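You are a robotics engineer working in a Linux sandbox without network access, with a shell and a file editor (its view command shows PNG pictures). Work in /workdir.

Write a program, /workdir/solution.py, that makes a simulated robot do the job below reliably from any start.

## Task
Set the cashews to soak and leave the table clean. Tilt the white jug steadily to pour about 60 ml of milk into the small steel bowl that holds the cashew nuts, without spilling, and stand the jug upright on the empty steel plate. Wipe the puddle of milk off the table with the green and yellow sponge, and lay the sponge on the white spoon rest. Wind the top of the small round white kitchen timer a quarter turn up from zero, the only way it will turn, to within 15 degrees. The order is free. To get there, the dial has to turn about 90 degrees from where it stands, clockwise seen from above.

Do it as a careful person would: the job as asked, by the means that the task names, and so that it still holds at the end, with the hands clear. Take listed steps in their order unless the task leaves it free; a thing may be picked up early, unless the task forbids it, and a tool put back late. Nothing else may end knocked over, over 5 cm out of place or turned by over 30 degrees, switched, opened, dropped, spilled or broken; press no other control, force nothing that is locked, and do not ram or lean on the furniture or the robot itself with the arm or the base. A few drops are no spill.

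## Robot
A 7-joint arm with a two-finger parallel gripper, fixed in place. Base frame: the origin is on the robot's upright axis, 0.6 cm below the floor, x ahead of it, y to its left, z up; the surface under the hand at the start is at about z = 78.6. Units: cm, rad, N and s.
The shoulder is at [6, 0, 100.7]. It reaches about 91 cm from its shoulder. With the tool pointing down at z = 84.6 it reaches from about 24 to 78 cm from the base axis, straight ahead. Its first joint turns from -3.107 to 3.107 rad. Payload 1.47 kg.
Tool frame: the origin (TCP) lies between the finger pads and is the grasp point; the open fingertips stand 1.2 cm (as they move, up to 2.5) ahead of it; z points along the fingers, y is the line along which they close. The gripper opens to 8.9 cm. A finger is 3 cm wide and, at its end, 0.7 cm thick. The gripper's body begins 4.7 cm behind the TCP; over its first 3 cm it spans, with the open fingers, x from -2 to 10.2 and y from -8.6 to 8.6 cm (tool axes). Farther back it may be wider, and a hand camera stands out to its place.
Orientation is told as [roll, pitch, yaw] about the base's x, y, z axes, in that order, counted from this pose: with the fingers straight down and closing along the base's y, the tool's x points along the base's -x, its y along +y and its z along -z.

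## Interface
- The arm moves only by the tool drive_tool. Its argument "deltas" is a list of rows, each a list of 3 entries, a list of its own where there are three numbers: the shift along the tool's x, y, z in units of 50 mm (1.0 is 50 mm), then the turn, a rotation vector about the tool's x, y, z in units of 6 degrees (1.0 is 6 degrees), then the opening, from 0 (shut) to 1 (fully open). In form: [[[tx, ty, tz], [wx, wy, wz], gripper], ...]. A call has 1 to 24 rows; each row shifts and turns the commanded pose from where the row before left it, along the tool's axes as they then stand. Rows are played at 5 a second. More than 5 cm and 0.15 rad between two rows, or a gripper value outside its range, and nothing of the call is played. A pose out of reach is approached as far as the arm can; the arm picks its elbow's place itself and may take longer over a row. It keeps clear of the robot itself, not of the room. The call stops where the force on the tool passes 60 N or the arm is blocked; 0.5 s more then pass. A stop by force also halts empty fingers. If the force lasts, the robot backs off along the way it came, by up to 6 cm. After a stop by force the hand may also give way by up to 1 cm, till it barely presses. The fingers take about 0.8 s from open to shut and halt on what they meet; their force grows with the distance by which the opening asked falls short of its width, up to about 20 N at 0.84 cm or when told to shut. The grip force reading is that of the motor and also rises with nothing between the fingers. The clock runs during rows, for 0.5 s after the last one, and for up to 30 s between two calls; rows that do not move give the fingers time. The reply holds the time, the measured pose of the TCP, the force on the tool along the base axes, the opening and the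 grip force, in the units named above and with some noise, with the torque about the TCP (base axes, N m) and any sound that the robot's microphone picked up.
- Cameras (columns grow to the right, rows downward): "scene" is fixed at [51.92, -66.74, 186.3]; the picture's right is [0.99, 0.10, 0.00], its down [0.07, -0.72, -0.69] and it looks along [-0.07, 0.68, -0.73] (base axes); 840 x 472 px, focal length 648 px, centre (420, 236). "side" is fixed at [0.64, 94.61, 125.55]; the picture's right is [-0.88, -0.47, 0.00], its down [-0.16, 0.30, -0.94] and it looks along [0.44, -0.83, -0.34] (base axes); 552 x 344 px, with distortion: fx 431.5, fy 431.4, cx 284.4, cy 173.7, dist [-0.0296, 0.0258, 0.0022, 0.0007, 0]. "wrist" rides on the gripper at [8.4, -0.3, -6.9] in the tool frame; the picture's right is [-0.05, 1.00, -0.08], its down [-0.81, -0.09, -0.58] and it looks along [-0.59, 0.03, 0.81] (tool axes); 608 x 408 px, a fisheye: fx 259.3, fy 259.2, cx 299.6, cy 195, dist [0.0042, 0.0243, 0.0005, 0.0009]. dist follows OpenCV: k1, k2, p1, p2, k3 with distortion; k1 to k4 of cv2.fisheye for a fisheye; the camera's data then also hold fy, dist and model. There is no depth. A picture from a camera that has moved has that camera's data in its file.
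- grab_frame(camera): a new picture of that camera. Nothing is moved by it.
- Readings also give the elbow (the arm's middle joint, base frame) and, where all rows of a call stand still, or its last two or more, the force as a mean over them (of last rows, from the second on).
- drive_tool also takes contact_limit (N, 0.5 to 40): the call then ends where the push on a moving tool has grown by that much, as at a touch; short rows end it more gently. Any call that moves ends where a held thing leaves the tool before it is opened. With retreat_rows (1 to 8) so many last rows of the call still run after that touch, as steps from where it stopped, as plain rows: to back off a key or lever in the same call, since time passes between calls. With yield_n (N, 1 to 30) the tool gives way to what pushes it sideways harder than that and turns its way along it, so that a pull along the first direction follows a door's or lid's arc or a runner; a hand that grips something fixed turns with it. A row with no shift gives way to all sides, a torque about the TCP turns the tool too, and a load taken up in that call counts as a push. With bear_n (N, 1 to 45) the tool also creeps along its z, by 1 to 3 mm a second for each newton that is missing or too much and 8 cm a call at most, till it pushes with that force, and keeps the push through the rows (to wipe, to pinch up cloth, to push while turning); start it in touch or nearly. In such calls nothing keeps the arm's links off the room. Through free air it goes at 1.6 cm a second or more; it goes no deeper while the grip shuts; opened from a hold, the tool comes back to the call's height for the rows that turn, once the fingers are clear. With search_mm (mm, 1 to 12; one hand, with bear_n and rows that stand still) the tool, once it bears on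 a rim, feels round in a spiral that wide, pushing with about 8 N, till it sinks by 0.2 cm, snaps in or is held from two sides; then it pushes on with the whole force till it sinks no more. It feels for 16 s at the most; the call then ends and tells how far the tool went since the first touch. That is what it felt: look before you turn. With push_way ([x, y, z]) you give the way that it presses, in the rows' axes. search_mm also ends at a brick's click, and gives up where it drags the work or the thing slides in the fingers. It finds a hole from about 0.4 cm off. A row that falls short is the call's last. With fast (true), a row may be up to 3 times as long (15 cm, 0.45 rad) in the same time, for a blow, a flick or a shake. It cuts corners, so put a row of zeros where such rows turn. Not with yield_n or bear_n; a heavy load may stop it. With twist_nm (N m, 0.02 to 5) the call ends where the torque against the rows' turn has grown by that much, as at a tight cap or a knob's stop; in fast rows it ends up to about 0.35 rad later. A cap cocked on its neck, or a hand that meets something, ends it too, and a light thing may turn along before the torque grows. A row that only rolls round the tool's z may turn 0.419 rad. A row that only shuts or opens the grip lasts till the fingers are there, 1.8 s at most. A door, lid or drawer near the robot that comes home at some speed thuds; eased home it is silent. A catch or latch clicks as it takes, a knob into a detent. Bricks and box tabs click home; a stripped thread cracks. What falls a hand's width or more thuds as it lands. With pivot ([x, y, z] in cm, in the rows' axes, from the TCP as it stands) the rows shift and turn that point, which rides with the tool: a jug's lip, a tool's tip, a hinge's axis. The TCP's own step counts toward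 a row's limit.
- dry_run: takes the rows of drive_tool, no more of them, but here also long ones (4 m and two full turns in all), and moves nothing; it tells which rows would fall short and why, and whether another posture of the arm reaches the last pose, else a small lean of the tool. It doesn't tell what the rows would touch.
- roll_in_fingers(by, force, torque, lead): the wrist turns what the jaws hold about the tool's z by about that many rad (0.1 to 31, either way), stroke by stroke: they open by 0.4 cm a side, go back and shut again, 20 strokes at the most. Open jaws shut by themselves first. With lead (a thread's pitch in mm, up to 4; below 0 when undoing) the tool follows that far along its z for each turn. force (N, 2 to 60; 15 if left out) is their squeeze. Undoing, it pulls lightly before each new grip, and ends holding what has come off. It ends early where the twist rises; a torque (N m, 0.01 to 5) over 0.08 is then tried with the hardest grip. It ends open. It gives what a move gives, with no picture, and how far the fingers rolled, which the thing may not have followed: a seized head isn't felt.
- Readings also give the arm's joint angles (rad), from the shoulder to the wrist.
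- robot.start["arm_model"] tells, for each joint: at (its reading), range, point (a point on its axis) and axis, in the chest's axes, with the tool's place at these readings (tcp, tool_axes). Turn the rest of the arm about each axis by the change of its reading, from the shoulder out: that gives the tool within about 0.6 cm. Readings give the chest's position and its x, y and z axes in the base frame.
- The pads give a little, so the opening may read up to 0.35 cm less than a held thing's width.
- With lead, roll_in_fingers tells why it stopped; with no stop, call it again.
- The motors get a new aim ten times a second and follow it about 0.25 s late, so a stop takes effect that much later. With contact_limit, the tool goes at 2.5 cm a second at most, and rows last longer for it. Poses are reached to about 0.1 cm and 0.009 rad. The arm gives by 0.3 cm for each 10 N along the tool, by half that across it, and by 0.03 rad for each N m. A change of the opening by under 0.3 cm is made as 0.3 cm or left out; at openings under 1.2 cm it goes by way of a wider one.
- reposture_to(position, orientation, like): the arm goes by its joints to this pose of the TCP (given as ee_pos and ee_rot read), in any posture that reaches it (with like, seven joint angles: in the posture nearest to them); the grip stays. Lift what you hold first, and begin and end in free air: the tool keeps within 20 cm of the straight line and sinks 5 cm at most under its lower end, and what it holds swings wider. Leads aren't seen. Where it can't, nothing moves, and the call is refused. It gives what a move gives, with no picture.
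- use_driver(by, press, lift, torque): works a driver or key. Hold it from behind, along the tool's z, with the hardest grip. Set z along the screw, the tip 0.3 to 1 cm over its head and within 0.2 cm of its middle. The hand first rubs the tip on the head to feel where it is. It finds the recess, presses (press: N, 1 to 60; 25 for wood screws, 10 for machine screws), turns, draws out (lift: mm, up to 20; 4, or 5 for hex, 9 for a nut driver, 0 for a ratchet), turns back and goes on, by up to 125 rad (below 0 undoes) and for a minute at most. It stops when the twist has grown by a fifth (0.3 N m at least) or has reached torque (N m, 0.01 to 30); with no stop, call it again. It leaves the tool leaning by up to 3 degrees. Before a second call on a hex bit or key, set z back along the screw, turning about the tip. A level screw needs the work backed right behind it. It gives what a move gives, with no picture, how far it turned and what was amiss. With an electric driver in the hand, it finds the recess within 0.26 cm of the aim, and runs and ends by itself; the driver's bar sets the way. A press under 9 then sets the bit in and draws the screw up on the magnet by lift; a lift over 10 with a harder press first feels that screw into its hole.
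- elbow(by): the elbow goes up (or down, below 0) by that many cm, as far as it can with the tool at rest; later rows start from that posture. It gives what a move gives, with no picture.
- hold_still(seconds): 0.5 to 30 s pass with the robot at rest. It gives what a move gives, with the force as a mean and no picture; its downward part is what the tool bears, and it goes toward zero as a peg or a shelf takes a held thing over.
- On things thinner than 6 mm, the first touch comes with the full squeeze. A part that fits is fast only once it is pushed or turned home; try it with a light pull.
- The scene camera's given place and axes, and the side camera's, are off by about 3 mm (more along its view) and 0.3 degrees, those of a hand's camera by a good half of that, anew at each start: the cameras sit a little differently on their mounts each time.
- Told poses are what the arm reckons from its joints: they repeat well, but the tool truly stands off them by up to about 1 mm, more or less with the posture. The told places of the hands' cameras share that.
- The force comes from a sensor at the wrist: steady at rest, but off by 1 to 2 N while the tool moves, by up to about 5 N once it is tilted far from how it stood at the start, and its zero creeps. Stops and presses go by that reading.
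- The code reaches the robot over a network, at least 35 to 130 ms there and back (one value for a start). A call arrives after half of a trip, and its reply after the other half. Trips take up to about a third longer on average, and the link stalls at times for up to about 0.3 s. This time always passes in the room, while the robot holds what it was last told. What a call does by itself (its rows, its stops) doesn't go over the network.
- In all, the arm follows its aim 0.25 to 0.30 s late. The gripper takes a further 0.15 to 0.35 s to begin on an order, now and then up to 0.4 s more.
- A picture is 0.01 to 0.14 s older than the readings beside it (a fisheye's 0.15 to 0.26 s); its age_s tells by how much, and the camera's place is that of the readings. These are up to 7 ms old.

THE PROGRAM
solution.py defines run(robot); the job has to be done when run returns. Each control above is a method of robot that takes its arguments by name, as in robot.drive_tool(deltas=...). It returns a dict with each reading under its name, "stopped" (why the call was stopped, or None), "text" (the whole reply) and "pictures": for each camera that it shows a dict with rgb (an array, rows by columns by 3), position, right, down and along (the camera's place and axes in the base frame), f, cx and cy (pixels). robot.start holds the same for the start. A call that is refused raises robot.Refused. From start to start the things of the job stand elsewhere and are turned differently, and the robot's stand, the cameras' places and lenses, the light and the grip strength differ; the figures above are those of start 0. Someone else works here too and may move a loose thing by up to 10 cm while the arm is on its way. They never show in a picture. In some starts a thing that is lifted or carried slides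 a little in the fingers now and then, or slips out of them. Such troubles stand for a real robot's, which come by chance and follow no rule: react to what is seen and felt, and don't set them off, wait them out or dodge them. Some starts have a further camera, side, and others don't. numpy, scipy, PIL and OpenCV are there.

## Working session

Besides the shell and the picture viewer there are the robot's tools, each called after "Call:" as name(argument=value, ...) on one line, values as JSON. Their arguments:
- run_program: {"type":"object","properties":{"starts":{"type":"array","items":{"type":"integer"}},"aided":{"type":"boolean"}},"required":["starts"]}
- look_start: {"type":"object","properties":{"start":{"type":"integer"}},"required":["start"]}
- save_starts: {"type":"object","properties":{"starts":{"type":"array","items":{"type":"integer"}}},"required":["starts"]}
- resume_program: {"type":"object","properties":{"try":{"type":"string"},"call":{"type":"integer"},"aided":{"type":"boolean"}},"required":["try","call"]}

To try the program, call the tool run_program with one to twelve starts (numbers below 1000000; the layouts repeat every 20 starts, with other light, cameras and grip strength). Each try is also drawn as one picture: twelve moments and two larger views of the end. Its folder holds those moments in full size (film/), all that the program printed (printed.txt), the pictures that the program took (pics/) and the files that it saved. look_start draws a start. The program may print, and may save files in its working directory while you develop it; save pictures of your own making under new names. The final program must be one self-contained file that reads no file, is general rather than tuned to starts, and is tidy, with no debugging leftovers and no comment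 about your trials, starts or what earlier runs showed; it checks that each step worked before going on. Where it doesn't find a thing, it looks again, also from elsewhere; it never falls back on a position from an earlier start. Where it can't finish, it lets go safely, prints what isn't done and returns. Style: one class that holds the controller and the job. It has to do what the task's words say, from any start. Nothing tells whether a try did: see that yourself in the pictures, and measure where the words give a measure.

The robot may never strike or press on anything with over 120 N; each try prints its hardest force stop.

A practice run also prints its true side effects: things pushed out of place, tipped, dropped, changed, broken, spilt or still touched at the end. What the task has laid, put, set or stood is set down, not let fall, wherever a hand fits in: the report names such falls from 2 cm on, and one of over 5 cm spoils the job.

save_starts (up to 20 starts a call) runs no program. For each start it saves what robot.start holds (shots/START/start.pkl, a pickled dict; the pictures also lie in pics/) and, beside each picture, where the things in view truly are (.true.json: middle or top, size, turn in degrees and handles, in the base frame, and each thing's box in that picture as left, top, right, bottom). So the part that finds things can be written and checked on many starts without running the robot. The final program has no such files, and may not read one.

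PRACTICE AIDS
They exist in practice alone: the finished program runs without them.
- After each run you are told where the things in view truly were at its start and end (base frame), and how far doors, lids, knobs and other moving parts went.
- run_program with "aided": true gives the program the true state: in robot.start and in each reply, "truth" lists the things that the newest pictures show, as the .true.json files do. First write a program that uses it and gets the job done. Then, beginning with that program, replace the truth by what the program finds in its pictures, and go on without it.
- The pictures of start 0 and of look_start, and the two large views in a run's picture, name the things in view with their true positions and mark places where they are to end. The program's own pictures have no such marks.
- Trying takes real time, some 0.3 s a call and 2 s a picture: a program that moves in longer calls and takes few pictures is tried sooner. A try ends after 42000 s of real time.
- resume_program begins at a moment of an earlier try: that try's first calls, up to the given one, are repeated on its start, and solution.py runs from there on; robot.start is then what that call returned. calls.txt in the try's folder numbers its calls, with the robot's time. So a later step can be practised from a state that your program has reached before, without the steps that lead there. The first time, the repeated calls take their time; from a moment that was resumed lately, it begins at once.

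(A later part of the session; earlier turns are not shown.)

```bash
cd /workdir/dev; cat p3_job.py
```

```text
class Cook:
    """Drives the robot, keeps track of the things on the table and does the job.
    A step that goes wrong raises an error and is taken up again from where it stands."""

    def __init__(self, robot):
        self.robot = robot
        self.arm = arm_model(robot.start)
        self.shapes = dict(SHAPES)
        self.places = {}
        self.table = NOMINAL_TABLE
        self.camera_shift = {"wrist": np.zeros(3), "scene": np.zeros(3)}
        self.surveys = cycle(SURVEYS)
        self.width = FULL_OPENING
        self.held = None
        self.failed_lifts = 0
        self.doubted = np.zeros(6)
        self.puddle = None
        self.wiping_begun = False
        self.milk = None
        self.poured = 0.0
        self.jug_on_plate = False
        self.wound = 0.0
        self.note(robot.start)

    # ------------------------------------------------------------ moving

    def note(self, reply):
        """Takes in the readings of a reply. The yaw is counted so that it follows the last joint."""
        self.opening, self.grip_force = reply["opening"], reply["grip_force"]
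        self.joints = np.array(reply["joint angles"])
        self.axes = Rotation.from_euler("xyz", reply["ee_rot"]).as_matrix() @ HALF_TURN
        position = np.array(reply["ee_pos"])
        self.pose = place_with(position, self.axes, outwards(self.arm, position) - self.joints[6])
        if self.held is not None and self.grip_force < 1.2:
            name, self.held = self.held.name, None
            self.places[name] = standing(self.pose, self.table + PLATE_FLOOR, self.pose[3])
            raise RuntimeError(f"the {name} has slipped out")
        return reply.get("stopped")

    def rows(self, poses):
        rows, position, axes = [], self.pose[:3], self.axes * HAND_TO_TOOL
        for pose in poses:
            goal = axes_of(pose) * HAND_TO_TOOL
            turn = Rotation.from_matrix(axes.T @ goal).as_rotvec(degrees=True)
            rows.append([((pose[:3] - position) @ axes / 5).tolist(), (turn / 6).tolist(), self.width / FULL_OPENING])
            position, axes = pose[:3], goal
        return rows

    def still_rows(self, count):
        return [[[0, 0, 0], [0, 0, 0], self.width / FULL_OPENING]] * count

    def play(self, rows, **options):
        """Plays rows. Returns why they were stopped, if they were."""
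        for first in range(0, len(rows), 24):
            stopped = self.note(self.robot.drive_tool(deltas=rows[first:first + 24], **options))
            if stopped:
                return stopped
        return None

    def follow(self, poses, **options):
        poses = np.vstack([between(a, b) for a, b in zip([self.pose, *poses], poses)])
        stopped = self.play(self.rows(poses), **options)
        if stopped:
            raise RuntimeError(f"a move was {stopped}")

    def unwound(self, goal):
        """The goal with its yaw counted the way round that the last joint can go."""
        middle = outwards(self.arm, goal)
        yaw = self.pose[3] + wrap(goal[3] - self.pose[3])
        if abs(yaw - self.pose[3]) > 0.3 or apart(goal, self.pose) > 5:
            yaw = middle + wrap(yaw - middle)
        return goal + (yaw - goal[3]) * YAW

    def glide(self, goal, step=3.0, turn=0.14, **options):
        for _ in range(2):
            self.follow(between(self.pose, self.unwound(goal), step, turn), **options)
            if np.linalg.norm((goal - self.pose)[:3]) < 0.3:
                break

    def rise_to(self, height, step=3.0):
        missing = self.table + height - self.pose[2]
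        if missing > 0.3:
            self.glide(self.pose + missing * UP, step)

    def above(self, place, yaw=None, height=CRUISE_HEIGHT):
        """A pose over a place, drawn in or out to where the arm is at ease."""
        out, reach = outwards(self.arm, place), apart(place, self.arm.points[0])
        pose = standing(place, self.table + height, out if yaw is None else yaw)
        return pose + (np.clip(reach, 34, 64) - reach) * heading(out)

    def easy_yaw(self, place):
        """Of a long thing's two directions, the one that twists the wrist less."""
        middle = outwards(self.arm, place)
        return middle + wrap(place[3] - middle, np.pi)

    def travel(self, goal):
        """Takes the empty hand to a pose high over the table, into an easy posture."""
        self.rise_to(13)
        if self.pose[2] < self.table + CRUISE_HEIGHT - 1:
            self.follow([self.above(self.pose, self.pose[3])])
        orientation = Rotation.from_matrix(axes_of(goal) @ HALF_TURN).as_euler("xyz")
        try:
            self.note(self.robot.reposture_to(position=goal[:3].tolist(), orientation=orientation.tolist(),
                                              like=posture_for(self.arm, goal)[0].tolist()))
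        except self.robot.Refused:
            self.glide(goal)

    def hover(self, goal):
        """Takes the empty hand to a pose just over the things."""
        if apart(goal, self.pose) > 3 or abs(wrap(goal[3] - self.pose[3])) > 0.3:
            self.travel(self.above(goal, goal[3]))
        self.glide(goal)

    def feel_down(self, depth):
        """Lowers the hand slowly till it touches something."""
        if not self.play(self.rows(between(self.pose, self.pose - depth * UP, 0.12)), contact_limit=3):
            raise RuntimeError("nothing was felt under the hand")

    def set_fingers(self, width):
        self.width = width
        self.play(self.still_rows(3))

    # ------------------------------------------------------------ keeping clear

    def held_solids(self):
        if self.held is None:
            return []
        return [placed(solid, self.held.place) for solid in self.shapes[self.held.name].solids]

    def body_at(self, poses):
        return placed(np.vstack(hand_solids(self.opening) + self.held_solids() + [CAMERA_BODY]), poses)

    def posts(self, ignore=None):
        """The things on the table as upright posts: (middle of the top, radius)."""
        for name, place in self.places.items():
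            if name != ignore and not self.holds(name):
                yield from zip(placed(self.shapes[name].posts[:, :3], place), self.shapes[name].posts[:, 3])

    def clearance(self, poses, ignore=None):
        """For each pose, the least gap between the hand with what it holds and the things."""
        points = self.body_at(poses)
        gaps = np.full(points.shape[:-1], np.inf)
        for top, radius in self.posts(ignore):
            gaps = np.minimum(gaps, np.maximum(apart(points, top) - radius, points[..., 2] - top[2]))
        return gaps.min(-1)

    def safe_height(self, poses):
        """The least height of the hand that keeps it well over the things at all these poses,
        and over the bowl wherever that may have been moved."""
        points = self.body_at(poses * (1 - UP))
        ground = np.full(points.shape[:-1], self.table + BOWL_HEIGHT + 0.8 - CARRY_GAP)
        for top, radius in self.posts():
            ground = np.maximum(ground, top[2] * (apart(points, top) < radius + 1.5))
        return (ground - points[..., 2]).max() + CARRY_GAP

    def remoteness(self, pose):
        """How far a pose is out of easy reach, or off the part of the table where the things stand."""
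        hull = cv2.convexHull(np.float32([place[:2] for place in self.places.values()]))
        outside = -cv2.pointPolygonTest(hull, (float(pose[0]), float(pose[1])), True)
        return max(outside - 4, 0) + 3 * max(abs(apart(pose, self.arm.points[0]) - 46) - 19, 0)

    def route(self, goal):
        """Corners of a low way to a pose, round the things rather than over them."""
        def way(swerve):
            across = heading(bearing(goal - self.pose) + np.pi / 2)
            corners = np.array([self.pose, (self.pose + goal) / 2 + swerve * across, goal])
            corners[:, 2] = self.safe_height(np.vstack([between(a, b, 1.5) for a, b in zip(corners, corners[1:])]))
            return corners

        corners = min(map(way, (0, -4, 4, -8, 8, -12, 12)),
                      key=lambda way: 8 * way[0, 2] + apart(way[1:], way[:-1]).sum() + 3 * self.remoteness(way[1]))
        corners[:, 2] = np.maximum(corners[:, 2], np.linspace(self.pose[2], goal[2], 3))
        return [*corners, goal]

    def carry(self, place):
        """Brings what is held to a place, and plans anew if it slides on the way."""
        for corner in self.route(self.unwound(self.holding_at(place))):
            if np.abs((corner - self.pose) * (1, 1, 1, 15, 15, 15)).max() > 0.3:
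                self.glide(corner, 1.5 if self.holds("jug") else 2.5, 0.11)
            if self.grip_has_changed() and self.check_hold():
                self.carry(place)
                return

    # ------------------------------------------------------------ looking

    def picture(self, camera):
        self.note(self.robot.hold_still(seconds=0.5))
        return self.robot.grab_frame(camera=camera)["pictures"][camera]

    def look(self, camera="wrist", screen_held=True, screens=()):
        """A new view, with the robot and what it holds screened out."""
        picture = self.picture(camera)
        parts = hand_solids(self.opening) + (self.held_solids() if screen_held else [])
        shift, screens = self.camera_shift[camera], list(screens)
        if camera == "wrist":
            shift = self.axes @ shift
        else:
            parts += [WRIST_BODY, CAMERA_BODY]
            knuckles = forward(self.arm, self.joints)[2][:, None] + np.vstack([ring(5, z, 8) for z in (-5, 5)])
            screens += [np.vstack(pair) for pair in zip(knuckles, knuckles[1:])]
        return make_view(picture, [part @ self.axes.T + self.pose[:3] for part in parts] + screens, shift)

    def survey_pose(self, degrees, lean):
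        yaw = np.radians(degrees)
        return standing(self.arm.points[0], self.table + 32, yaw) + 48 * heading(yaw) + lean * LEAN

    def align_wrist_camera(self, shots):
        """Shifts the wrist camera so that it sees the fingers where they are."""
        views = [reframed(make_view(picture), pose[:3], axes) for picture, pose, axes in shots]
        pads, score = refine(pads_shape(), np.zeros(6), views, ANY_HEIGHT)
        if score > 0.6:
            self.camera_shift["wrist"] = -pads[:3]

    def first_look(self):
        """Finds the table's height by the most distinct things, and then everything on it."""
        shots = []
        for station in next(self.surveys):
            self.travel(self.survey_pose(*station))
            shots.append((self.picture("wrist"), self.pose, self.axes))
        self.align_wrist_camera(shots)
        views = [make_view(picture, [placed(part, pose) for part in hand_solids(self.opening)],
                           axes @ self.camera_shift["wrist"]) for picture, pose, axes in shots]
        for name in LANDMARKS:
            rough = search(SHAPES[name], self.free_spots((0, 0, self.table), 90, 1.0, name), views, 3)
            place, score = best_of(triangulate(SHAPES[name], place, views) for place, _ in rough)
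            if score > GOOD_FIT[name]:
                self.places[name] = place
        if not self.places:
            raise RuntimeError("nothing shows the table's height")
        self.set_table(np.median([place[2] for place in self.places.values()]))
        self.seek([name for name in GOOD_FIT if name not in self.places], views)
        self.seek_puddle(views)

    def set_table(self, height):
        self.table = height
        for place in self.places.values():
            place[2] = height

    def align_scene_camera(self):
        """Shifts the fixed camera so that it sees the things where the wrist camera saw them."""
        view = self.look("scene")
        fits = [(place, *refine(self.shapes[name], place, [view])) for name, place in self.places.items()
                if in_sight(self.shapes[name], place, view) > 0.7]
        offsets = [(place - fit)[:3] for place, fit, score in fits if score > 0.35]
        if len(offsets) > 1:
            self.camera_shift["scene"] += np.median(offsets, 0)

    def free_spots(self, centre, radius, step, name):
        """Spots in reach where no other thing is known to stand at the same level."""
        spots = grid_around(centre, radius, step)
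        free = np.abs(apart(spots, (0, 0)) - 56) < 34
        for other, place in self.places.items():
            if other != name and not self.holds(other) and abs(centre[2] - place[2]) < 0.2:
                free &= apart(spots, place) > self.shapes[other].posts[0, 3]
        return spots[free]

    def seek(self, names, views):
        """Looks for things all over the table."""
        for name in names:
            place, score = search(self.shapes[name], self.free_spots((0, 0, self.table), 90, 1.0, name), views)[0]
            if score > GOOD_FIT[name]:
                self.places[name] = place

    def seek_puddle(self, views):
        spots = self.free_spots((0, 0, self.table), 78, 1.0, "puddle")
        traces = [trace_puddle(views, place) for place, _ in search(PUDDLE, spots, views, 16)]
        for shore, score in sorted(traces, key=lambda trace: -trace[1]):
            if score > GOOD_SHORE and apart(spots, shore.mean(0)).min() < 1:
                self.puddle = shore
                return

    def look_around(self):
        """Views of the whole table from new places, a few at a time."""
        for _ in SURVEYS:
            views = []
            for station in next(self.surveys):
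                self.travel(self.survey_pose(*station))
                views.append(self.look())
            yield views

    def ground_under(self, place):
        for name, height in (("plate", PLATE_FLOOR), ("spoon rest", REST_HEIGHT)):
            posts = self.shapes[name].posts
            if name in self.places and (apart(placed(posts[:, :3], self.places[name]), place) < posts[:, 3]).any():
                return self.table + height
        return self.table

    def track(self, name, views):
        """Finds a thing again near where it was. Returns how far it has moved, or None if it is not seen."""
        form, known = self.shapes[name], self.places[name]
        place, score = refine(form, known, views)
        other, other_score = search(form, self.free_spots(known, 13, 0.6, name), views, 4)[0]
        if other_score > score + 0.05 or score < GOOD_FIT[name]:
            place, score = other, other_score
        if score < GOOD_FIT[name]:
            return None
        if known[2] > self.table + 0.2:
            place, _ = refine(form, place + (self.ground_under(place) - place[2]) * UP, views)
        self.places[name] = place
        return apart(place, known) + 4 * abs(wrap(place[3] - known[3], form.period))

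    def refresh(self, view):
        """Keeps up with the things that a view shows well."""
        for name, place in self.places.items():
            if not self.holds(name) and in_sight(self.shapes[name], place, view) > 0.8:
                if refine(self.shapes[name], place, [view])[1] < 0.7 * GOOD_FIT[name]:
< truncated lines 307-484 >
... part. If it keeps sliding from there, the hand
        goes down at a slant till it touches the rim, so that one finger gets under the belly."""
        side = self.plate_side() if self.failed_lifts > 1 else 0
        jug = self.places["jug"] + side * JUG_FACET * YAW
        self.glide(jug + JUG_GRASP * UP)
        if side:
            belly = jug + JUG_BELLY * UP + side * JUG_SLANT * ROLL
            near, deep = (self.unwound(bringing(-depth * UP, belly)) for depth in (3.0, 1.4))
            self.follow(between(self.pose, near, turn=0.05))
            self.play(self.rows(between(self.pose, deep, 0.1)), contact_limit=2.5)
        self.set_fingers(8.0)
        self.set_fingers(5.0)
        if not 6.6 < self.opening < 8.0:
            raise RuntimeError("the fingers did not shut on the jug's belly")

    def take_jug(self):
        if self.holds("jug"):
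            return
        self.find("jug")
        views = self.look_into_jug()
        self.places["jug"][2] = self.feel_jug()
        self.places["jug"], _ = refine(self.shapes["jug"], self.places["jug"], views)
        if self.milk is None:
            self.set_table(self.places["jug"][2])
            self.milk = milk_volume(milk_level(views, self.places["jug"]))
            self.align_scene_camera()
        self.grip_jug()
        self.jug_on_plate = False
        try:
            self.lift("jug")
        except RuntimeError:
            self.failed_lifts += 1
            raise

    def pouring_poses(self, yaw, tilts):
        return [self.holding_at(pouring_place(self.places["bowl"], yaw, tilt)) for tilt in tilts]

    def pouring_side(self, tilt):
        """The yaw from which to pour: across the arm's reach, where there is room."""
        middle = outwards(self.arm, self.places["bowl"])

        def cost(twist):
            poses = self.pouring_poses(middle + twist, np.linspace(0, tilt + 0.1, 8))
            cramped = max(2.5 - self.clearance(poses, "bowl").min(), 0)
            way = apart(poses[0], self.pose) + 3 * self.remoteness(poses[0])
            return abs(abs(twist) - 1.25) + 2 * cramped + 0.02 * way

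        return middle + min(np.radians(range(-110, 111, 10)), key=cost)

    def bring_jug_to_bowl(self, tilt):
        """Moves beside the bowl and returns the yaw. There the jug hides the bowl from the wrist camera,
        so the fixed camera has the last look."""
        def start():
            return pouring_place(self.places["bowl"], self.pouring_side(tilt), 0.0)

        for last_time in (False, False, True):
            self.approach("bowl", start)
            place, bowl = start(), self.places["bowl"]
            self.carry(place)
            self.need_firm_hold()
            if last_time or (self.track("bowl", [self.look("scene")]) or 0) < 2:
                self.places["bowl"] = bowl
                return place[3]

    def pour_milk(self):
        """One steady tilt up to the angle that leaves the rest in the jug, and back without a pause."""
        self.take_jug()
        tilt = tilt_that_keeps(self.milk - PORTION + 0.2 * self.poured)
        brink = tilt_that_keeps(self.milk - self.poured) - np.radians(15)
        yaw = self.bring_jug_to_bowl(tilt)
        trial = self.robot.dry_run(deltas=self.rows(self.pouring_poses(yaw, np.linspace(0, tilt, 14))))
        if trial.get("would fall short"):
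            self.free_hand()
            raise RuntimeError("the arm cannot tilt the jug from here")
        try:
            self.follow(self.pouring_poses(yaw, np.linspace(0, brink, 16)[1:]))
            if self.check_hold():
                self.glide(self.pouring_poses(yaw, [self.held_place()[4]])[0], 0.5)
            if self.hangs_loosely():
                raise RuntimeError("the jug has slid in the fingers")
            self.poured = PORTION
            self.shapes["bowl"] = SimpleNamespace(**{**vars(SHAPES["bowl"]), "tone": "any"})
            to_go = np.r_[np.linspace(1, 0, 20)[1:] ** 1.4, np.linspace(0, 0.8, 6)[1:]]
            self.follow(self.pouring_poses(yaw, tilt - to_go * (tilt - brink)))
        finally:
            if self.held is not None:
                if self.grip_has_changed():
                    self.check_hold()
                self.follow(self.pouring_poses(yaw, np.linspace(self.held_place()[4], 0, 14)))

    def plate_side(self):
        """1 if the spoon rest lies to the left of the plate, seen from the base, else -1."""
        plate = self.places["plate"]
        return np.copysign(1, wrap(bearing(self.places.get("spoon rest", plate)) - bearing(plate)))

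    def spot_on_plate(self):
        """Where the jug is to stand: as near to the plate's middle as the arm reaches with ease,
        with its handle across the reach and away from the spoon rest."""
        plate = self.places["plate"]
        out = outwards(self.arm, plate)
        for inset in np.arange(0, 5.6, 0.5):
            spot = turned(plate + PLATE_FLOOR * UP, out - 1.7 * self.plate_side()) - inset * heading(out)
            joints, miss = posture_for(self.arm, spot + 13 * UP)
            if miss < 0.05 and joints[3] > 0.85:
                break
        return spot - 1.0 * heading(spot[3])

    def stand_jug(self):
        if self.jug_on_plate:
            return
        if "plate" not in self.places:
            self.find("plate")
        self.take_jug()
        self.reach_with_load("plate", lambda plate: self.spot_on_plate() + 5 * UP)
        self.put_down(self.spot_on_plate())
        if self.track("jug", [self.look()]) is None or apart(self.places["jug"], self.places["plate"]) > 6.2:
            raise RuntimeError("the jug is not seen standing on the plate")
        self.jug_on_plate = True

    def read_portion(self):
        """How much milk has left the jug. A film on the wall can pass for the milk line,
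        so a low reading is taken again once the film has had time to drain."""
        for seconds in (4, 12, 12):
            self.note(self.robot.hold_still(seconds=seconds))
            gone = self.milk - milk_volume(milk_level(self.look_into_jug(), self.places["jug"]))
            if gone >= LEAST_PORTION:
                break
        return max(gone, 0.0)

    def soak_cashews(self):
        """Pours, reads off in the jug how much has gone, and adds more if that is too little."""
        for name in ("bowl", "plate"):
            if name not in self.places:
                self.find(name)
        if self.poured < LEAST_PORTION:
            self.pour_milk()
        self.stand_jug()
        self.poured = self.read_portion()
        if self.poured < LEAST_PORTION:
            raise RuntimeError(f"only {self.poured:.0f} ml have been poured")
        print(f"poured {self.poured:.0f} ml")

    # ------------------------------------------------------------ the puddle

    def puddle_centre(self, yaw=0.0):
        return standing((self.puddle.min(0) + self.puddle.max(0)) / 2, self.table, yaw)

    def find_puddle(self):
        self.free_hand()
        wider = self.look_around()
        while True:
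            if self.puddle is not None:
                self.travel(self.above(self.puddle_centre()))
                view = self.look()
                shore, score = trace_puddle([view], self.puddle_centre())
                if score > GOOD_SHORE:
                    self.puddle = shore
                    self.refresh(view)
                    return
            self.puddle, views = None, next(wider, None)
            if views is None:
                raise LookupError("the puddle is not to be seen")
            self.seek_puddle(views)

    def take_sponge(self):
        def grasp(sponge):
            return turned(sponge, self.easy_yaw(sponge)) + SPONGE_GRASP * UP

        if self.holds("sponge"):
            return
        self.find("sponge")
        self.close_in("sponge", lambda sponge: grasp(sponge) + 6 * UP, self.hover)
        self.set_fingers(7.8)
        self.surround("sponge", grasp(self.places["sponge"]))
        self.set_fingers(4.6)
        self.lift("sponge")

    def wiping_loop(self, yaw):
        """Places that sweep the sponge round the shore, as far beyond it as the things nearby allow,
        and the least of those margins."""
        centre = self.puddle_centre(yaw)
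        shore = (self.puddle - centre[:3]) @ axes_of(centre) * (1, 1, 0)
        capes = shore[(shore @ ring(1, 0, 16)[1:].T).argmax(0)]
        margins = np.arange(3.0, -1.1, -0.5)
        aims = capes + margins[:, None, None] * ring(1, 0, 16)[1:]
        sole = np.array([4.0, 2.2, 0.0])
        places = centre + np.pad((aims - np.clip(aims, -sole, sole)) @ axes_of(centre).T, ((0, 0), (0, 0), (0, 3)))
        fits = self.clearance(self.holding_at(centre) + places - centre) > 0.7
        fits[-1] = True
        choice = fits.argmax(0)
        return places[choice, np.arange(len(capes))], margins[choice].min()

    def rub_puddle(self, yaw):
        self.carry(self.wiping_loop(yaw)[0].mean(0) + CARRY_GAP * UP)
        self.need_firm_hold()
        self.refresh(self.look())
        loop, _ = self.wiping_loop(yaw)
        self.touch_down(loop.mean(0))
        places = line(np.vstack([loop.mean(0), loop, loop, loop[:1], loop.mean(0)]), 1.2)
        places[:, 2] = self.held_place()[2]
        self.follow([self.holding_at(place) for place in places], bear_n=5)
        self.rise_to(7)

    def wipe_puddle(self):
        if not self.wiping_begun:
            self.find_puddle()
            self.wiping_begun = True
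        self.take_sponge()
        self.refresh(self.look("scene"))
        middle = outwards(self.arm, self.puddle_centre())
        self.rub_puddle(max(middle + np.radians(range(-100, 101, 20)),
                            key=lambda yaw: self.wiping_loop(yaw)[1] - 0.3 * abs(yaw - self.pose[3])))
        self.carry(self.viewpoint(self.puddle, self.pose))
        things = [np.vstack([ring(radius + 0.3, z) for z in (0, self.table - top[2])]) + top
                  for top, radius in self.posts()]
        wet = milk_left(self.look(screens=things), self.puddle)
        if len(wet):
            self.puddle = np.vstack([self.puddle, wet[::50]])
            raise RuntimeError("milk is left on the table")

    def spot_on_rest(self):
        rest = self.places["spoon rest"]
        return turned(rest, self.easy_yaw(rest)) - 3.5 * heading(rest[3]) + REST_HEIGHT * UP

    def lay_sponge(self):
        if "spoon rest" not in self.places:
            self.find("spoon rest")
        self.take_sponge()
        self.approach("spoon rest", self.spot_on_rest)
        spot = self.spot_on_rest()
        self.carry(spot + 4.3 * UP)
        self.put_down(spot)
        view = self.look()
        sponge, score = refine(self.shapes["sponge"], self.places["sponge"], [view], ANY_HEIGHT)
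        self.track("spoon rest", [view])
        if score < 0.6 * GOOD_FIT["sponge"] or apart(sponge, self.spot_on_rest()) > 2.2:
            raise RuntimeError("the sponge is not seen lying on the spoon rest")

    # ------------------------------------------------------------ the timer

    def over_timer(self, yaw):
        return self.close_in("timer", lambda timer: turned(timer, yaw) + 9.5 * UP, self.glide)

    def read_dial(self, guess=None):
        """Goes round the timer till the red mark on its base faces the camera, and reads the dial there.
        Returns the mark's bearing."""
        middle = outwards(self.arm, self.places["timer"])
        twists = [0, 1.05, 2.1, 2.8, -1.05, -2.1, -2.8]
        if guess is not None:
            twists.insert(0, np.clip(wrap(guess - middle), -2.8, 2.8))
        for twist in twists:
            view = self.over_timer(middle + twist)
            mark = index_mark(view, self.places["timer"])
            if mark is not None:
                self.wound += wrap(dial_reading(view, self.places["timer"], mark) - self.wound, NUMERAL_STEP)
                return mark
        raise RuntimeError("the timer's mark is not to be seen")

    def turn_dial(self, angle):
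        """Turns the dial clockwise with the fingertips pressed on its top, so that the loose base stays.
        They may slip, so half of the turn is counted till the dial has been read."""
        middle = outwards(self.arm, self.places["timer"]) + angle / 2
        yaw = np.clip(self.pose[3], middle - 2.3, middle + 2.3)
        self.over_timer(yaw)
        self.glide(turned(self.places["timer"], yaw) + 9.5 * UP)
        self.set_fingers(3.1)
        self.feel_down(2.0)
        start = self.pose
        stroke = self.rows(between(start, start - angle * YAW, turn=0.09))
        self.play(self.still_rows(5) + stroke + self.still_rows(2), bear_n=14)
        self.wound += (start[3] - self.pose[3]) / 2
        self.play(self.rows(between(self.pose, self.pose + 2 * UP, 0.3)))
        self.set_fingers(FULL_OPENING)

    def wind_timer(self):
        """Winds in strokes of less than the step between numerals, so that the dial cannot be misread."""
        self.find("timer")
        mark = self.read_dial()
        for _ in range(5):
            if self.wound > WIND - np.radians(6):
                print(f"wound the timer to {np.degrees(self.wound):.0f} degrees")
                return
            self.turn_dial(min(WIND - self.wound + np.radians(6), NUMERAL_STEP - np.radians(10)))
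            mark = self.read_dial(mark)
        raise LookupError("the dial does not follow the fingers")

    # ------------------------------------------------------------ the job

    def recover(self):
        """Gets the hand into a state from which a step can begin."""
        if self.held is not None:
            self.need_firm_hold()
            self.rise_to(CARRY_GAP - self.held.place[2], 1.0)
        else:
            self.set_fingers(FULL_OPENING)
            self.rise_to(13, 1.5)

    def withdraw(self):
        self.free_hand()
        self.travel(self.above(self.pose, self.pose[3], CRUISE_HEIGHT + 5))

    def attempt(self, step, tries=8):
        """Runs a step till it has worked, or till something that it needs is nowhere to be found."""
        for _ in range(tries):
            try:
                step()
                return True
            except Exception as trouble:
                print(f"{step.__name__}: {trouble}")
                with suppress(Exception):
                    self.recover()
                if isinstance(trouble, LookupError):
                    break
        return False

    def work(self):
        steps = {"pouring the milk": self.soak_cashews,
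                 "standing the jug on the plate": self.stand_jug,
                 "wiping up the puddle": self.wipe_puddle,
                 "laying the sponge on the spoon rest": self.lay_sponge,
                 "winding the timer": self.wind_timer}
        self.attempt(self.first_look)
        undone = [label for label, step in steps.items() if not self.attempt(step)]
        self.attempt(self.withdraw)
        print("not done: " + ", ".join(undone) if undone else "all done")


def run(robot):
    Cook(robot).work()
```

```bash
cd /workdir/dev; sed -n 300,490p p3_job.py
```

```text
        return apart(place, known) + 4 * abs(wrap(place[3] - known[3], form.period))

    def refresh(self, view):
        """Keeps up with the things that a view shows well."""
        for name, place in self.places.items():
            if not self.holds(name) and in_sight(self.shapes[name], place, view) > 0.8:
                if refine(self.shapes[name], place, [view])[1] < 0.7 * GOOD_FIT[name]:
                    self.track(name, [view])

    def find(self, name):
        """Brings the empty hand over a thing and makes sure of its place, looking elsewhere if need be."""
        self.free_hand()
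        wider = self.look_around()
        while True:
            for height in (CRUISE_HEIGHT, CRUISE_HEIGHT + 10) if name in self.places else ():
                pose = self.above(self.places[name], height=height)
                pose[4] = 0.42 * ramp(apart(self.places[name], self.arm.points[0]), 58, 68)
                self.travel(pose)
                view = self.look()
                if self.track(name, [view]) is not None:
                    self.refresh(view)
                    return
            self.places.pop(name, None)
            views = next(wider, None)
            if views is None:
                raise LookupError(f"the {name} is not to be seen")
            self.seek([name], views)

    def close_in(self, name, pose_for, move):
        """Moves to a pose by a thing till a view from there shows the thing where it was taken to be."""
        for _ in range(5):
            move(pose_for(self.places[name]))
            view = self.look()
            moved = self.track(name, [view])
            if moved is None:
                moved = self.track(name, [self.look("scene")])
            if moved is None:
                break
            if moved < 0.8:
                return view
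        raise RuntimeError(f"the {name} is no longer where it was")

    def viewpoint(self, points, onward):
        """A place for what is held, on its way to the onward place, from where points are seen past it."""
        def cost(place):
            pose = self.holding_at(place)
            x, y, z = ((points - pose[:3]) @ axes_of(pose) - CAMERA_EYE).T
            hidden = np.mean((np.abs(x / z - 0.4) > 0.5) | (np.abs(np.abs(y / z) - 1.0) > 0.6))
            way = sum(0.3 * apart(pose, end) + 1.5 * abs(pose[3] - end[3]) for end in (self.pose, onward))
            return 30 * hidden + way + 4 * self.safe_height(pose) + self.remoteness(pose)

        centre = standing(points.mean(0), self.table + max(10 + self.held.place[2], CARRY_GAP))
        yaws = [onward[3], *(outwards(self.arm, centre) + np.radians(range(-100, 101, 25)))]
        return min((turned(centre, yaw) - 2 * heading(yaw) + side * heading(yaw + np.pi / 2)
                    for yaw in yaws for side in (-17, -14, -11, 11, 14, 17)), key=cost)

    def reach_with_load(self, name, place_for):
        """Closes in on a thing with a full hand. If it is lost from sight, it is sought with an empty one."""
        try:
            self.close_in(name, place_for, self.carry)
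        except RuntimeError:
            if self.held is not None:
                self.find(name)
            raise

    def approach(self, name, onward):
        """Makes sure of a thing's place from beside it, on the way to the place that onward gives."""
        edge = line(self.shapes[name].lines[0], 1.0)
        self.reach_with_load(name, lambda place: self.viewpoint(placed(edge, place), onward()))

    # ------------------------------------------------------------ holding

    def holds(self, name):
        return self.held is not None and self.held.name == name

    def surround(self, name, pose):
        """Lowers the open fingers round a thing, and checks that it is between them.
        A thing that is found in the same place again is not doubted twice."""
        self.glide(pose + (self.pose[2] - pose[2]) * UP)
        self.glide(pose, 0.5, contact_limit=6)
        known = self.places[name]
        place, score = refine(self.shapes[name], known, [self.look()])
        if (score < 0.6 * GOOD_FIT[name] or apart(place, known) > 0.8) and apart(known, self.doubted) > 0.6:
            self.doubted = known
            raise RuntimeError(f"the {name} is not between the fingers")

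    def grip_has_changed(self):
        return abs(self.opening - self.held.opening) > OPENING_PLAY

    def fit_in_hand(self):
        view = reframed(self.look(screen_held=False), self.pose[:3], self.axes)
        return seat_in_hand(self.shapes[self.held.name], self.held, self.opening, view)

    def lift(self, name):
        """Takes up a thing that the fingers have just shut on."""
        if self.grip_force < 2:
            raise RuntimeError(f"the fingers did not shut on the {name}")
        source = self.places[name]
        source = turned(source, self.pose[3] + wrap(source[3] - self.pose[3], self.shapes[name].period))
        place = place_with((source - self.pose)[:3] @ self.axes, self.axes.T @ axes_of(source), 0)
        give = width_between_pads(self.shapes[name], place, self.opening) - self.opening
        self.held = SimpleNamespace(name=name, source=source, taken=place, place=place, opening=self.opening,
                                    give=give, slanted=abs(place[5]) > 0.1)
        self.glide(self.pose + CARRY_GAP * UP, 0.6)
        self.need_firm_hold()

    def check_hold(self):
        """Follows what is held as it slides in the fingers. Returns whether it has slid."""
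        place = self.fit_in_hand()
        slid = self.grip_has_changed() or np.abs((place - self.held.place) * (1, 1, 1, 5, 5, 8)).max() > 0.55
        if slid:
            self.held.place, self.held.opening = place, self.opening
        return slid

    def hangs_loosely(self):
        """Whether what is held has slid too far. A grasp at a slant has nothing to spare."""
        slide = np.abs((self.held.place - self.held.taken) * (1, 1, 1, 0, 10, 0)).max()
        return slide > (0 if self.held.slanted else 1.6)

    def need_firm_hold(self):
        """Sets down what hangs loosely in the fingers, so that it can be taken anew."""
        name = self.held.name
        self.check_hold()
        if self.hangs_loosely():
            self.free_hand()
            raise RuntimeError(f"the {name} has slid in the fingers")

    def holding_at(self, place):
        """The pose of the hand that brings what it holds to a place."""
        return bringing(self.held.place, place)

    def held_place(self):
        place = self.held.place
        return place_with(self.pose[:3] + self.axes @ place[:3], self.axes @ axes_of(place), self.pose[3])

    def touch_down(self, place):
        """Lowers what is held till it stands at a place."""
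        goal = self.unwound(self.holding_at(place))
        near = goal + min(1.0, self.pose[2] - goal[2]) * UP
        poses = np.vstack([between(self.pose, near, 0.45, 0.04), between(near, goal - 2 * UP, 0.15)])
        if not self.play(self.rows(poses), contact_limit=2.5):
            raise RuntimeError("nothing was felt underneath")
        if self.held_place()[2] > place[2] + 1.2:
            self.check_hold()
        if self.held_place()[2] > place[2] + 1.2:
            raise RuntimeError("something was felt in the way")

    def put_down(self, place):
        """Sets down what is held, lets go and draws the hand up."""
        self.check_hold()
        self.touch_down(place)
        self.places[self.held.name] = np.r_[self.held_place()[:2], place[2:]]
        self.held = None
        self.set_fingers(FULL_OPENING)
        self.rise_to(13, 1.0)

    def free_hand(self):
        """Sets what is held on the table: right below if there is room, else where it was taken from."""
        if self.held is None:
            return
        place = standing(self.pose, self.table, self.held_place()[3])
        if self.clearance(self.holding_at(place)) < 2 or self.remoteness(place) > 0:
            place = self.held.source
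        if apart(place, self.pose) > 1.5:
            self.carry(place + CARRY_GAP * UP)
        self.put_down(place)

    # ------------------------------------------------------------ the milk

    def look_into_jug(self):
        """Two views of the jug's inside from over its handle, where the hand does not shade it."""
        first = self.close_in("jug", lambda jug: jug + 3.5 * heading(jug[3]) + 14.6 * UP, self.hover)
        self.glide(self.places["jug"] + 2.5 * heading(self.places["jug"][3]) + 13 * UP)
        return [first, self.look()]

    def feel_jug(self):
        """Lowers the open hand over the jug till it touches the rim. Returns the height of the jug's foot."""
        self.surround("jug", self.places["jug"] + (JUG_HEIGHT - PALM_DEPTH + 1.3) * UP)
        self.feel_down(2.5)
        foot = self.pose[2] + PALM_DEPTH - JUG_HEIGHT
        self.follow([standing(self.pose, foot + JUG_GRASP, self.pose[3])])
        return foot

    def grip_jug(self):
        """Upright fingers end just above the jug's widest part. If it keeps sliding from there, the hand
        goes down at a slant till it touches the rim, so that one finger gets under the belly."""
        side = self.plate_side() if self.failed_lifts > 1 else 0
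        jug = self.places["jug"] + side * JUG_FACET * YAW
        self.glide(jug + JUG_GRASP * UP)
        if side:
            belly = jug + JUG_BELLY * UP + side * JUG_SLANT * ROLL
```

```bash
cd /workdir/dev; cat p1_vision.py p2_arm.py
```

```text
# ---------------------------------------------------------------- pictures

def project(view, points):
    """Pixels of points; what lies behind the camera falls outside the picture."""
    local = (np.asarray(points, np.float32) - np.float32(view.eye)) @ np.float32(view.axes)
    x, y, z = local[..., 0], local[..., 1], local[..., 2]
    k = view.dist
    if view.fisheye:
        across = np.hypot(x, y) + 1e-6
        angle = np.minimum(np.arctan2(across, z), 1.6)
        sq = angle * angle
        gain = angle * (1 + sq * (k[0] + sq * (k[1] + sq * (k[2] + sq * k[3])))) / across
        u, v = x * gain, y * gain
    else:
        z = np.maximum(z, 0.7 * np.hypot(x, y) + 1e-6)
        x, y = x / z, y / z
        sq = x * x + y * y
        gain = 1 + sq * (k[0] + sq * (k[1] + sq * k[4]))
        u = x * gain + 2 * k[2] * x * y + k[3] * (sq + 2 * x * x)
        v = y * gain + 2 * k[3] * x * y + k[2] * (sq + 2 * y * y)
    return np.stack([view.fx * u + view.cx, view.fy * v + view.cy], -1)


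def sample(image, pixels):
    """Interpolated values of an image; zero outside of it."""
    flat = np.asarray(pixels, np.float32).reshape(-1, 2)
    width = min(len(flat), 4096)
    table = np.pad(flat, ((0, -len(flat) % width), (0, 0))).reshape(-1, width, 2)
    values = cv2.remap(image, table, None, cv2.INTER_LINEAR).reshape((-1,) + image.shape[2:])
    return values[:len(flat)].reshape(pixels.shape[:-1] + image.shape[2:])


def blur(image, sigma):
    return cv2.GaussianBlur(image, (0, 0), sigma)


def ramp(value, zero, one):
    return np.clip((value - zero) / (one - zero), 0, 1)


def shadow_of(view, solids):
    """Mask of the pixels that convex solids cover."""
    mask = np.zeros(view.rgb.shape[:2], np.uint8)
    for solid in solids:
        cv2.fillConvexPoly(mask, cv2.convexHull(np.int32(np.round(project(view, solid)))), 1)
    return mask


def edge_field(log):
    """Strength and direction of edges as a doubled angle, so that either polarity counts alike."""
    layers = np.dstack([blur(log.mean(2), 0.8), blur(log[..., ::2] - log[..., 1:2], 1.3) * 0.8])
    gx, gy = (cv2.Scharr(layers, -1, dx, 1 - dx) / 32 for dx in (1, 0))
    xx, yy, xy = (gx * gx).sum(2), (gy * gy).sum(2), (gx * gy).sum(2)
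    norm = np.sqrt(xx + yy + 1e-9) * (np.sqrt(blur(xx + yy, 2.5)) + 0.015) * 1.25
    return np.dstack([(xx - yy) / norm, 2 * xy / norm])


def tone_maps(view):
    """How well each pixel fits each tone, measured against the colour of its surroundings."""
    small = view.rgb[::8, ::8].copy()
    hidden = view.clear[::8, ::8] < view.clear[::8, ::8].max()
    small[hidden] = np.median(small[~hidden], axis=0)
    around = cv2.resize(cv2.medianBlur(small, 41 if view.fisheye else 25), view.rgb.shape[1::-1])
    red, green, blue = np.moveaxis(blur(view.log, 1.0) - np.log(np.float32(around) + 10), 2, 0)
    light, warm, leaf = (red + green + blue) / 3, (red + green) / 2 - blue, green - np.maximum(red, blue)
    neutral = ramp(np.maximum(np.abs(warm), 2 * np.abs(red - green)), 0.45, 0.25)
    grey = blur(view.log.mean(2), 1.0)
    rough = blur(np.abs(grey - blur(grey, 2.0)), 1.5)
    return {"any": 1.0,
            "green": ramp(leaf, 0.05, 0.2),
            "yellow": ramp(warm, 0.25, 0.5) * ramp(leaf, 0.15, 0.05),
            "nutty": ramp(warm, 0.03, 0.2) * ramp(warm, 0.9, 0.6),
            "white": ramp(light, -0.1, 0.15) * neutral,
            "pale": ramp(light, -0.9, -0.5) * neutral,
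            "plain": ramp(rough, 0.009, 0.002) * ramp(light, -0.7, -0.4) * neutral}


def make_view(picture, screens=(), shift=0.0):
    """A picture prepared for matching. screens: solids that hide part of it; shift corrects its place."""
    view = SimpleNamespace(
        rgb=np.ascontiguousarray(picture["rgb"], np.uint8), eye=np.array(picture["position"], float) + shift,
        axes=np.array([picture["right"], picture["down"], picture["along"]], float).T,
        fx=float(picture["f"]), fy=float(picture.get("fy", picture["f"])),
        cx=float(picture["cx"]), cy=float(picture["cy"]), fisheye=picture.get("model") == "fisheye",
        dist=[float(k) for k in picture.get("dist", [0] * 5)])
    hidden = shadow_of(view, screens)
    if view.fisheye:
        hidden |= cv2.morphologyEx(np.uint8(blur(view.rgb, 1).max(2) < 4), cv2.MORPH_OPEN, np.ones((9, 9)))
    view.clear = np.float32(1 - cv2.dilate(hidden, np.ones((7, 7))))
    view.log = np.log(np.float32(view.rgb) + 10)
    edges = edge_field(view.log) * view.clear[..., None]
    view.sharp = np.dstack([edges, view.clear])
    view.broad = np.dstack([1.8 * blur(edges, 2.2), view.clear])
    view.tones = {name: np.uint8(255 * np.dstack([tone * view.clear, view.clear]))
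                  for name, tone in tone_maps(view).items()}
    return view


def reframed(view, origin, axes):
    """The same view, told in another frame."""
    return SimpleNamespace(**{**vars(view), "eye": (view.eye - origin) @ axes, "axes": axes.T @ view.axes})


# ---------------------------------------------------------------- matching

def strokes(lines, spacing):
    """Cuts lines into short strokes: an array of (start, end)."""
    cut = [line(corners, spacing) for corners in lines]
    return np.concatenate([np.stack([points[:-1], points[1:]], 1) for points in cut])


def outline(form, place, view):
    """The strokes that a thing shows to a camera: its lines and its silhouette."""
    parts = [strokes(form.lines, 0.5)]
    if form.belts:
        belt = strokes(form.belts, 0.15)
        points = placed(belt.mean(1), place)
        parts.append(belt[((points - place[:3]) * (view.eye - points))[:, :2].sum(1) > 0])
    if form.solids:
        solids = [placed(solid, place) for solid in form.solids]
        hulls = [cv2.convexHull(project(view, solid), returnPoints=False)[:, 0] for solid in solids]
        rim = strokes([solid[np.r_[hull, hull[0]]] for solid, hull in zip(form.solids, hulls)], 0.4)
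        inside = cv2.erode(shadow_of(view, solids), np.ones((5, 5)))
        parts.append(rim[sample(inside, project(view, placed(rim.mean(1), place))) == 0])
    return np.concatenate(parts)


def edge_score(views, outlines, places, broad=False):
    """How well edges run along the strokes that are in sight."""
    total, seen = 0.0, 0.0
    for view, marks in zip(views, outlines):
        a, b = (project(view, placed(marks[:, end], places)) for end in (0, 1))
        cosine, sine, clear = np.moveaxis(sample(view.broad if broad else view.sharp, (a + b) / 2), -1, 0)
        dx, dy = np.moveaxis(b - a, -1, 0)
        support = (cosine * (dy * dy - dx * dx) - sine * 2 * dx * dy) / (dx * dx + dy * dy + 1e-9)
        total, seen = total + support.mean(-1), seen + clear.mean(-1)
    return total / np.maximum(seen, 0.1 + 0.3 * len(views))


def tone_score(views, form, places):
    sums = sum(sample(view.tones[form.tone], project(view, placed(form.patch, places))).mean(-2) for view in views)
    return 0.3 + 0.7 * (sums[..., 0] + 5) / (sums[..., 1] + 10)


def in_sight(form, place, view):
    """The share of a thing's lines that a view can show."""
    return sample(view.clear, project(view, placed(strokes(form.lines, 1.0)[:, 0], place))).mean()


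def best_of(fits):
    return max(fits, key=lambda fit: fit[1])


def refine(form, place, views, freedom=ON_TABLE):
    """Climbs to the best fit near a place. Returns the place and its score."""
    freedom = [way for way in freedom if len(form.yaws) > 1 or not way[3]]
    ways = np.array(list(product((0, -1, 1), repeat=len(freedom)))) @ freedom
    for step, broad in ((0.4, True), (0.2, True), (0.12, False), (0.04, False)):
        outlines = [outline(form, place, view) for view in views]
        for _ in range(6):
            scores = edge_score(views, outlines, place + step * ways, broad)
            place = place + step * ways[scores.argmax()]
            if scores.argmax() == 0:
                break
    return place, float(scores.max() * tone_score(views, form, place))


def search(form, spots, views, count=5):
    """The best few fits of a thing among spots, best first, as (place, score)."""
    def rough_score(places, lines, spacing):
        marks = [strokes(lines, spacing)] * len(views)
        return np.concatenate([(edge_score(views, marks, batch, True) + 0.05) * tone_score(views, form, batch)
                               for batch in np.array_split(places, len(places) // 1000 + 1)])

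    def all_turns(spots, yaws):
        return (np.pad(spots, ((0, 0), (0, 3)))[:, None] + np.outer(yaws, YAW)).reshape(-1, 6)

    if len(spots) * len(form.yaws) > 15000:
        trials = [all_turns(spots, [yaw]) for yaw in form.yaws[::len(form.yaws) // 4 + 1]]
        promise = np.max([rough_score(trial, form.lines[:1], 2.0) * tone_score(views, form, trial)
                          for trial in trials], 0)
        spots = spots[np.argsort(promise)[-15000 // len(form.yaws):]]
    places = all_turns(spots, form.yaws)
    scores = rough_score(places, form.lines, 1.0)
    fits = []
    for _ in range(count):
        best = places[scores.argmax()]
        scores[apart(places, best) < 1.5] = -1
        fit = refine(form, best, views)
        if len(form.yaws) > 1:
            turns = all_turns(grid_around(fit[0], 0.45, 0.2), np.radians(range(0, 360, 4)))
            other = refine(form, turns[rough_score(turns, form.lines, 0.7).argmax()], views)
            fit = best_of([fit, other])
        fits.append(fit)
    return sorted(fits, key=lambda fit: -fit[1])


def triangulate(form, place, views):
    """The best fit near a place whose height is only roughly known."""
    spots = np.vstack([grid_around(place + rise * UP, 2.6, 0.5) for rise in np.arange(-2.4, 2.5, 0.4)])
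    return refine(form, search(form, spots, views, 1)[0][0], views, ANY_HEIGHT)


def seat_in_hand(form, held, opening, view):
    """Where a held thing sits, by a view in the hand's frame and by the opening. What was taken at a slant
    may have swung in line with the fingers. It is sought far tipped only where nothing else fits."""
    def misfit(place):
        return max(abs(width_between_pads(form, place, opening) - held.give - opening) - 0.2, 0)

    def best_from(starts, freedom):
        fits = (refine(form, start, [view], freedom) for start in sorted(starts, key=misfit)[:12])
        return best_of((place, score - 0.6 * misfit(place)) for place, score in fits)

    seats, freedom = [held.taken], SLIDING
    if held.slanted:
        seats, freedom = [held.taken, held.taken * (1 - LEFT - ROLL)], (*SLIDING, held.taken * (LEFT + ROLL))
    seats = [seat - drop * UP for drop in np.arange(0, 5, 0.8) for seat in seats]
    place, score = best_from([held.place], freedom)
    fits = [(place, score + 0.07), best_from([seat + x * AHEAD for seat in seats for x in (0, -1, 1)], freedom)]
    if max(score, fits[1][1]) < 0.3:
        tips = [tipped(seat, lean) for seat in seats for lean in (-0.75, -0.5, -0.25, 0.25)]
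        fits.append(best_from(tips, (*freedom, TIPPING)))
    place, _ = best_of([(held.place, 0.2), *fits])
    if abs(opening - held.opening) > OPENING_PLAY:
        place, _ = best_from([place, tipped(place, -0.08)], (*freedom, TIPPING))
    return place


# ---------------------------------------------------------------- readings

def unrolled(view, place, radii, angles, heights):
    """Log colours of a round wall, by height and angle, and where they are in sight."""
    wall = np.stack(np.broadcast_arrays(radii * np.cos(angles), radii * np.sin(angles), heights[:, None]), -1)
    pixels = project(view, placed(wall.reshape(-1, 3), place)).reshape(len(heights), len(angles), 2)
    return sample(view.log, pixels), sample(view.clear, pixels) > 0.99


def milk_level(views, jug):
    """Height of the milk line: there the far wall gives way to a lighter, warmer surface."""
    heights, angles = np.arange(3.5, 9.2, 0.04), np.pi + np.linspace(-1.0, 1.0, 90)
    radii = jug_bore(angles, heights[:, None])
    evidence = []
    for view in views:
        place, _ = refine(SHAPES["jug"], jug, [view])
        colours, clear = unrolled(view, place, radii, angles, heights)
        eye = (view.eye - place[:3]) @ axes_of(place)
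        share = ((JUG_HEIGHT - heights) / (eye[2] - heights))[:, None]
        at_mouth = (1 - share) * radii * np.exp(1j * angles) + share * complex(*eye[:2])
        clear &= np.abs(at_mouth) < jug_bore(np.angle(at_mouth), JUG_HEIGHT) - 0.7
        milky = np.float32(colours @ (1.3, 1.3, -1.6))
        rise = np.tanh(np.gradient(blur(milky, 9) - blur(milky, 2), axis=0) / 0.015)
        evidence.append((rise * clear).sum(1) / np.maximum(clear.sum(1), 45))
    return np.median(heights[np.argmax([*evidence, sum(evidence)], 1)])


def index_mark(view, timer):
    """Bearing of the red mark on the timer's base, or None if it does not face the camera."""
    angles = bearing(view.eye - timer[:3]) + np.radians(np.arange(-46, 47))
    colours, clear = unrolled(view, turned(timer, 0), TIMER_RADIUS, angles, np.arange(2.5, 3.2, 0.1))
    red = ((colours @ (1, -0.5, -0.5)) * clear).mean(0)
    red = np.convolve(red - np.median(red), np.ones(3) / 3, "same")
    return angles[red.argmax()] if red.max() > 0.12 and 5 < red.argmax() < len(red) - 6 else None


def dial_reading(view, timer, mark):
    """How far the dial has gone past a numeral at the mark. The numerals stand NUMERAL_STEP apart."""
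    angles = bearing(view.eye - timer[:3]) + np.radians(np.arange(-48, 49))
    colours, _ = unrolled(view, turned(timer, 0), TIMER_RADIUS, angles, np.arange(4.45, 4.9, 0.05))
    grey = blur(colours.mean(-1), 0.7)
    ink = (cv2.morphologyEx(grey, cv2.MORPH_CLOSE, np.ones((1, 21))) - grey).mean(0)
    readings = np.arange(0, NUMERAL_STEP, 0.01)
    numerals = ramp(np.abs(wrap(angles - mark + readings[:, None], NUMERAL_STEP)), 0.2, 0.04)
    return readings[(numerals @ (ink - np.median(ink))).argmax()]


def trace_puddle(views, centre):
    """The closed shore around a spot: a smooth line along which it gets darker outwards.
    Returns its points and how much it looks like the edge of a puddle."""
    radii, rays = np.arange(1.0, 9.0, 0.1), ring(1, 0, 48)[:-1]
    points = centre[:3] + radii[:, None] * rays[:, None]
    fall, seen = 0.0, 0.0
    for view in views:
        pixels = project(view, points)
        grey = sample(view.log, pixels).mean(-1)
        clear = cv2.erode(sample(view.clear, pixels), np.ones((1, 9))) > 0.99
        fall = fall - np.gradient(cv2.GaussianBlur(grey, (7, 1), 1.0), axis=1) * clear
        seen = seen + clear
    gain = np.tanh(fall / np.maximum(seen, 1) / 0.015)
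    bend = 6.0 * (radii[:, None] - radii) ** 2 / radii * 2
    total, choices = np.zeros(len(radii)), []
    for row in np.tile(gain, (3, 1)):
        choices.append((total - bend).argmax(1))
        total = row + (total - bend).max(1)
    path = [total.argmax()]
    for choice in choices[:0:-1]:
        path.append(choice[path[-1]])
    path = np.array(path[::-1][len(rays):2 * len(rays)])
    inside = radii < radii[path, None] - 0.7
    shore = np.sort(gain[np.arange(len(rays)), path])[:len(rays) * 2 // 3]
    return points[np.arange(len(rays)), path], shore.mean() - 2 * (np.abs(gain) * inside).sum() / (inside.sum() + 1)


def milk_left(view, shore):
    """Points of milk on and near the place of a puddle: smooth patches with a dark border."""
    pitch = 0.06
    ticks = np.arange(-10, 10, pitch)
    points = np.stack(np.meshgrid(ticks, ticks, [0.0]), -1)[:, :, 0] + shore.mean(0)
    pixels = project(view, points)
    grey, clear = sample(view.log, pixels).mean(-1), cv2.erode(sample(view.clear, pixels), np.ones((15, 15))) > 0.99
    dark = (blur(grey, 6) - blur(grey, 1.3)) * clear
    probe = cv2.getStructuringElement(cv2.MORPH_ELLIPSE, (11, 11))
    count, cores = cv2.connectedComponents(cv2.erode(np.uint8((dark < 0.01) & clear), probe))
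    darkest, wet = cv2.dilate(dark, probe), np.zeros(grey.shape, bool)
    for index in range(1, count):
        patch = cv2.dilate(np.uint8(cores == index), probe)
        border = darkest[patch > cv2.erode(patch, None, borderValue=0)]
        near = apart(points[patch > 0].mean(0), shore).min() < 3.5 or patch[len(ticks) // 2, len(ticks) // 2]
        if near and np.percentile(border, 25) * (patch.sum() * pitch ** 2) ** 0.1 > 0.048:
            wet |= patch > 0
    return points[wet]


# ---------------------------------------------------------------- the milk

def jug_cells(size=0.1):
    """x and z of the small cubes that fill the jug, and the volume of one."""
    across = np.arange(size / 2 - 4, 4, size)
    x, y, z = np.meshgrid(across, across, np.arange(JUG_FLOOR + size / 2, JUG_HEIGHT, size))
    inside = np.hypot(x, y) < jug_bore(np.arctan2(y, x), z)
    return x[inside], z[inside], size ** 3


def milk_volume(level):
    _, z, cell = jug_cells()
    return cell * ramp(level - z, -0.05, 0.05).sum()


def tilt_that_keeps(volume):
    """The tilt at which the jug stops pouring with this much milk left in it."""
    x, z, cell = jug_cells()
    tilts = np.radians(np.arange(90, 0, -2))
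    ahead = x + JUG_LIP - JUG_THICKNESS / 2
    kept = [cell * ((z - JUG_HEIGHT) * np.cos(tilt) + ahead * np.sin(tilt) < LIP_HEAD).sum() for tilt in tilts]
    return np.interp(volume, kept, tilts)


def pouring_place(bowl, yaw, tilt):
    """The jug at a tilt. Upright it is beside the bowl; as it tilts, its lip comes near the
    bowl's middle, as low as its belly allows over the rim."""
    offset, gap = (np.interp(tilt, (0, 0.42, 0.7), sizes) for sizes in ((6.5, 1.2, 1.2), (CARRY_GAP, 2.2, 1.6)))
    jug = bringing(JUG_HEIGHT * UP - JUG_LIP * AHEAD, turned(bowl + offset * heading(yaw), yaw, tilt))
    front = placed(line([(-radius, 0, z) for z, radius in JUG_WALL], 0.05), jug)
    ground = bowl[2] + BOWL_HEIGHT * ramp(apart(front, bowl), BOWL_RADIUS + 2.2, BOWL_RADIUS + 0.3)
    return jug + (ground + gap - front[:, 2]).max() * UP


# ---------------------------------------------------------------- the arm

def arm_model(start):
    model = {key: np.array(start["arm_model"][key], float)
             for key in ("at", "range", "point", "axis", "tcp", "tool_axes")}
    chest, axes = np.array(start["chest position"]), np.array(start["chest axes"])
    return SimpleNamespace(
        at=model["at"], low=model["range"][:, 0], high=model["range"][:, 1],
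        points=model["point"] @ axes + chest, tcp=model["tcp"] @ axes + chest,
        hinges=model["axis"] @ axes / np.linalg.norm(model["axis"], axis=1)[:, None],
        hand=Rotation.from_matrix((model["tool_axes"] @ axes).T * HAND_TO_TOOL).as_matrix())


def forward(arm, joints):
    """The TCP, the hand's axes, and each joint's point and axis."""
    turn, shift, points, hinges = np.eye(3), np.zeros(3), [], []
    for point, hinge, own in zip(arm.points, arm.hinges,
                                 Rotation.from_rotvec(arm.hinges * (joints - arm.at)[:, None]).as_matrix()):
        points.append(turn @ point + shift)
        hinges.append(turn @ hinge)
        turn = turn @ own
        shift = points[-1] - turn @ point
    return turn @ arm.tcp + shift, turn @ arm.hand, np.array(points), np.array(hinges)


def outwards(arm, place):
    """The bearing from the base to a place. With this yaw the last joint is in the middle of its range."""
    return bearing(place[:2] - arm.points[0, :2])


def posture_for(arm, pose):
    """Joint angles that reach a pose with the elbow up and away from their limits, and the miss in cm."""
    upright = np.array([outwards(arm, pose), 0, 0, 1.5, 0, 1.5, 0])
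    joints = np.r_[upright[:6], np.clip(wrap(upright[0] - pose[3]), -2.5, 2.5)]
    for round_ in range(60):
        tcp, axes, points, hinges = forward(arm, joints)
        miss = np.r_[(pose[:3] - tcp) / 30, Rotation.from_matrix(axes_of(pose) @ axes.T).as_rotvec()]
        jacobian = np.vstack([np.cross(hinges, tcp - points).T / 30, hinges.T])
        inverse = jacobian.T @ np.linalg.inv(jacobian @ jacobian.T + 1e-4 * np.eye(6))
        inwards = np.clip(joints, arm.low + 0.5, arm.high - 0.5) - joints
        wish = ((upright - joints) * (0.15, 0, 0.3, 0, 0.1, 0, 0) + inwards) * (round_ < 50)
        change = wish + inverse @ (miss - jacobian @ wish)
        joints = np.clip(joints + change * min(1, 0.4 / (np.abs(change).max() + 1e-9)), arm.low, arm.high)
    return joints, 30 * np.linalg.norm(miss)
```

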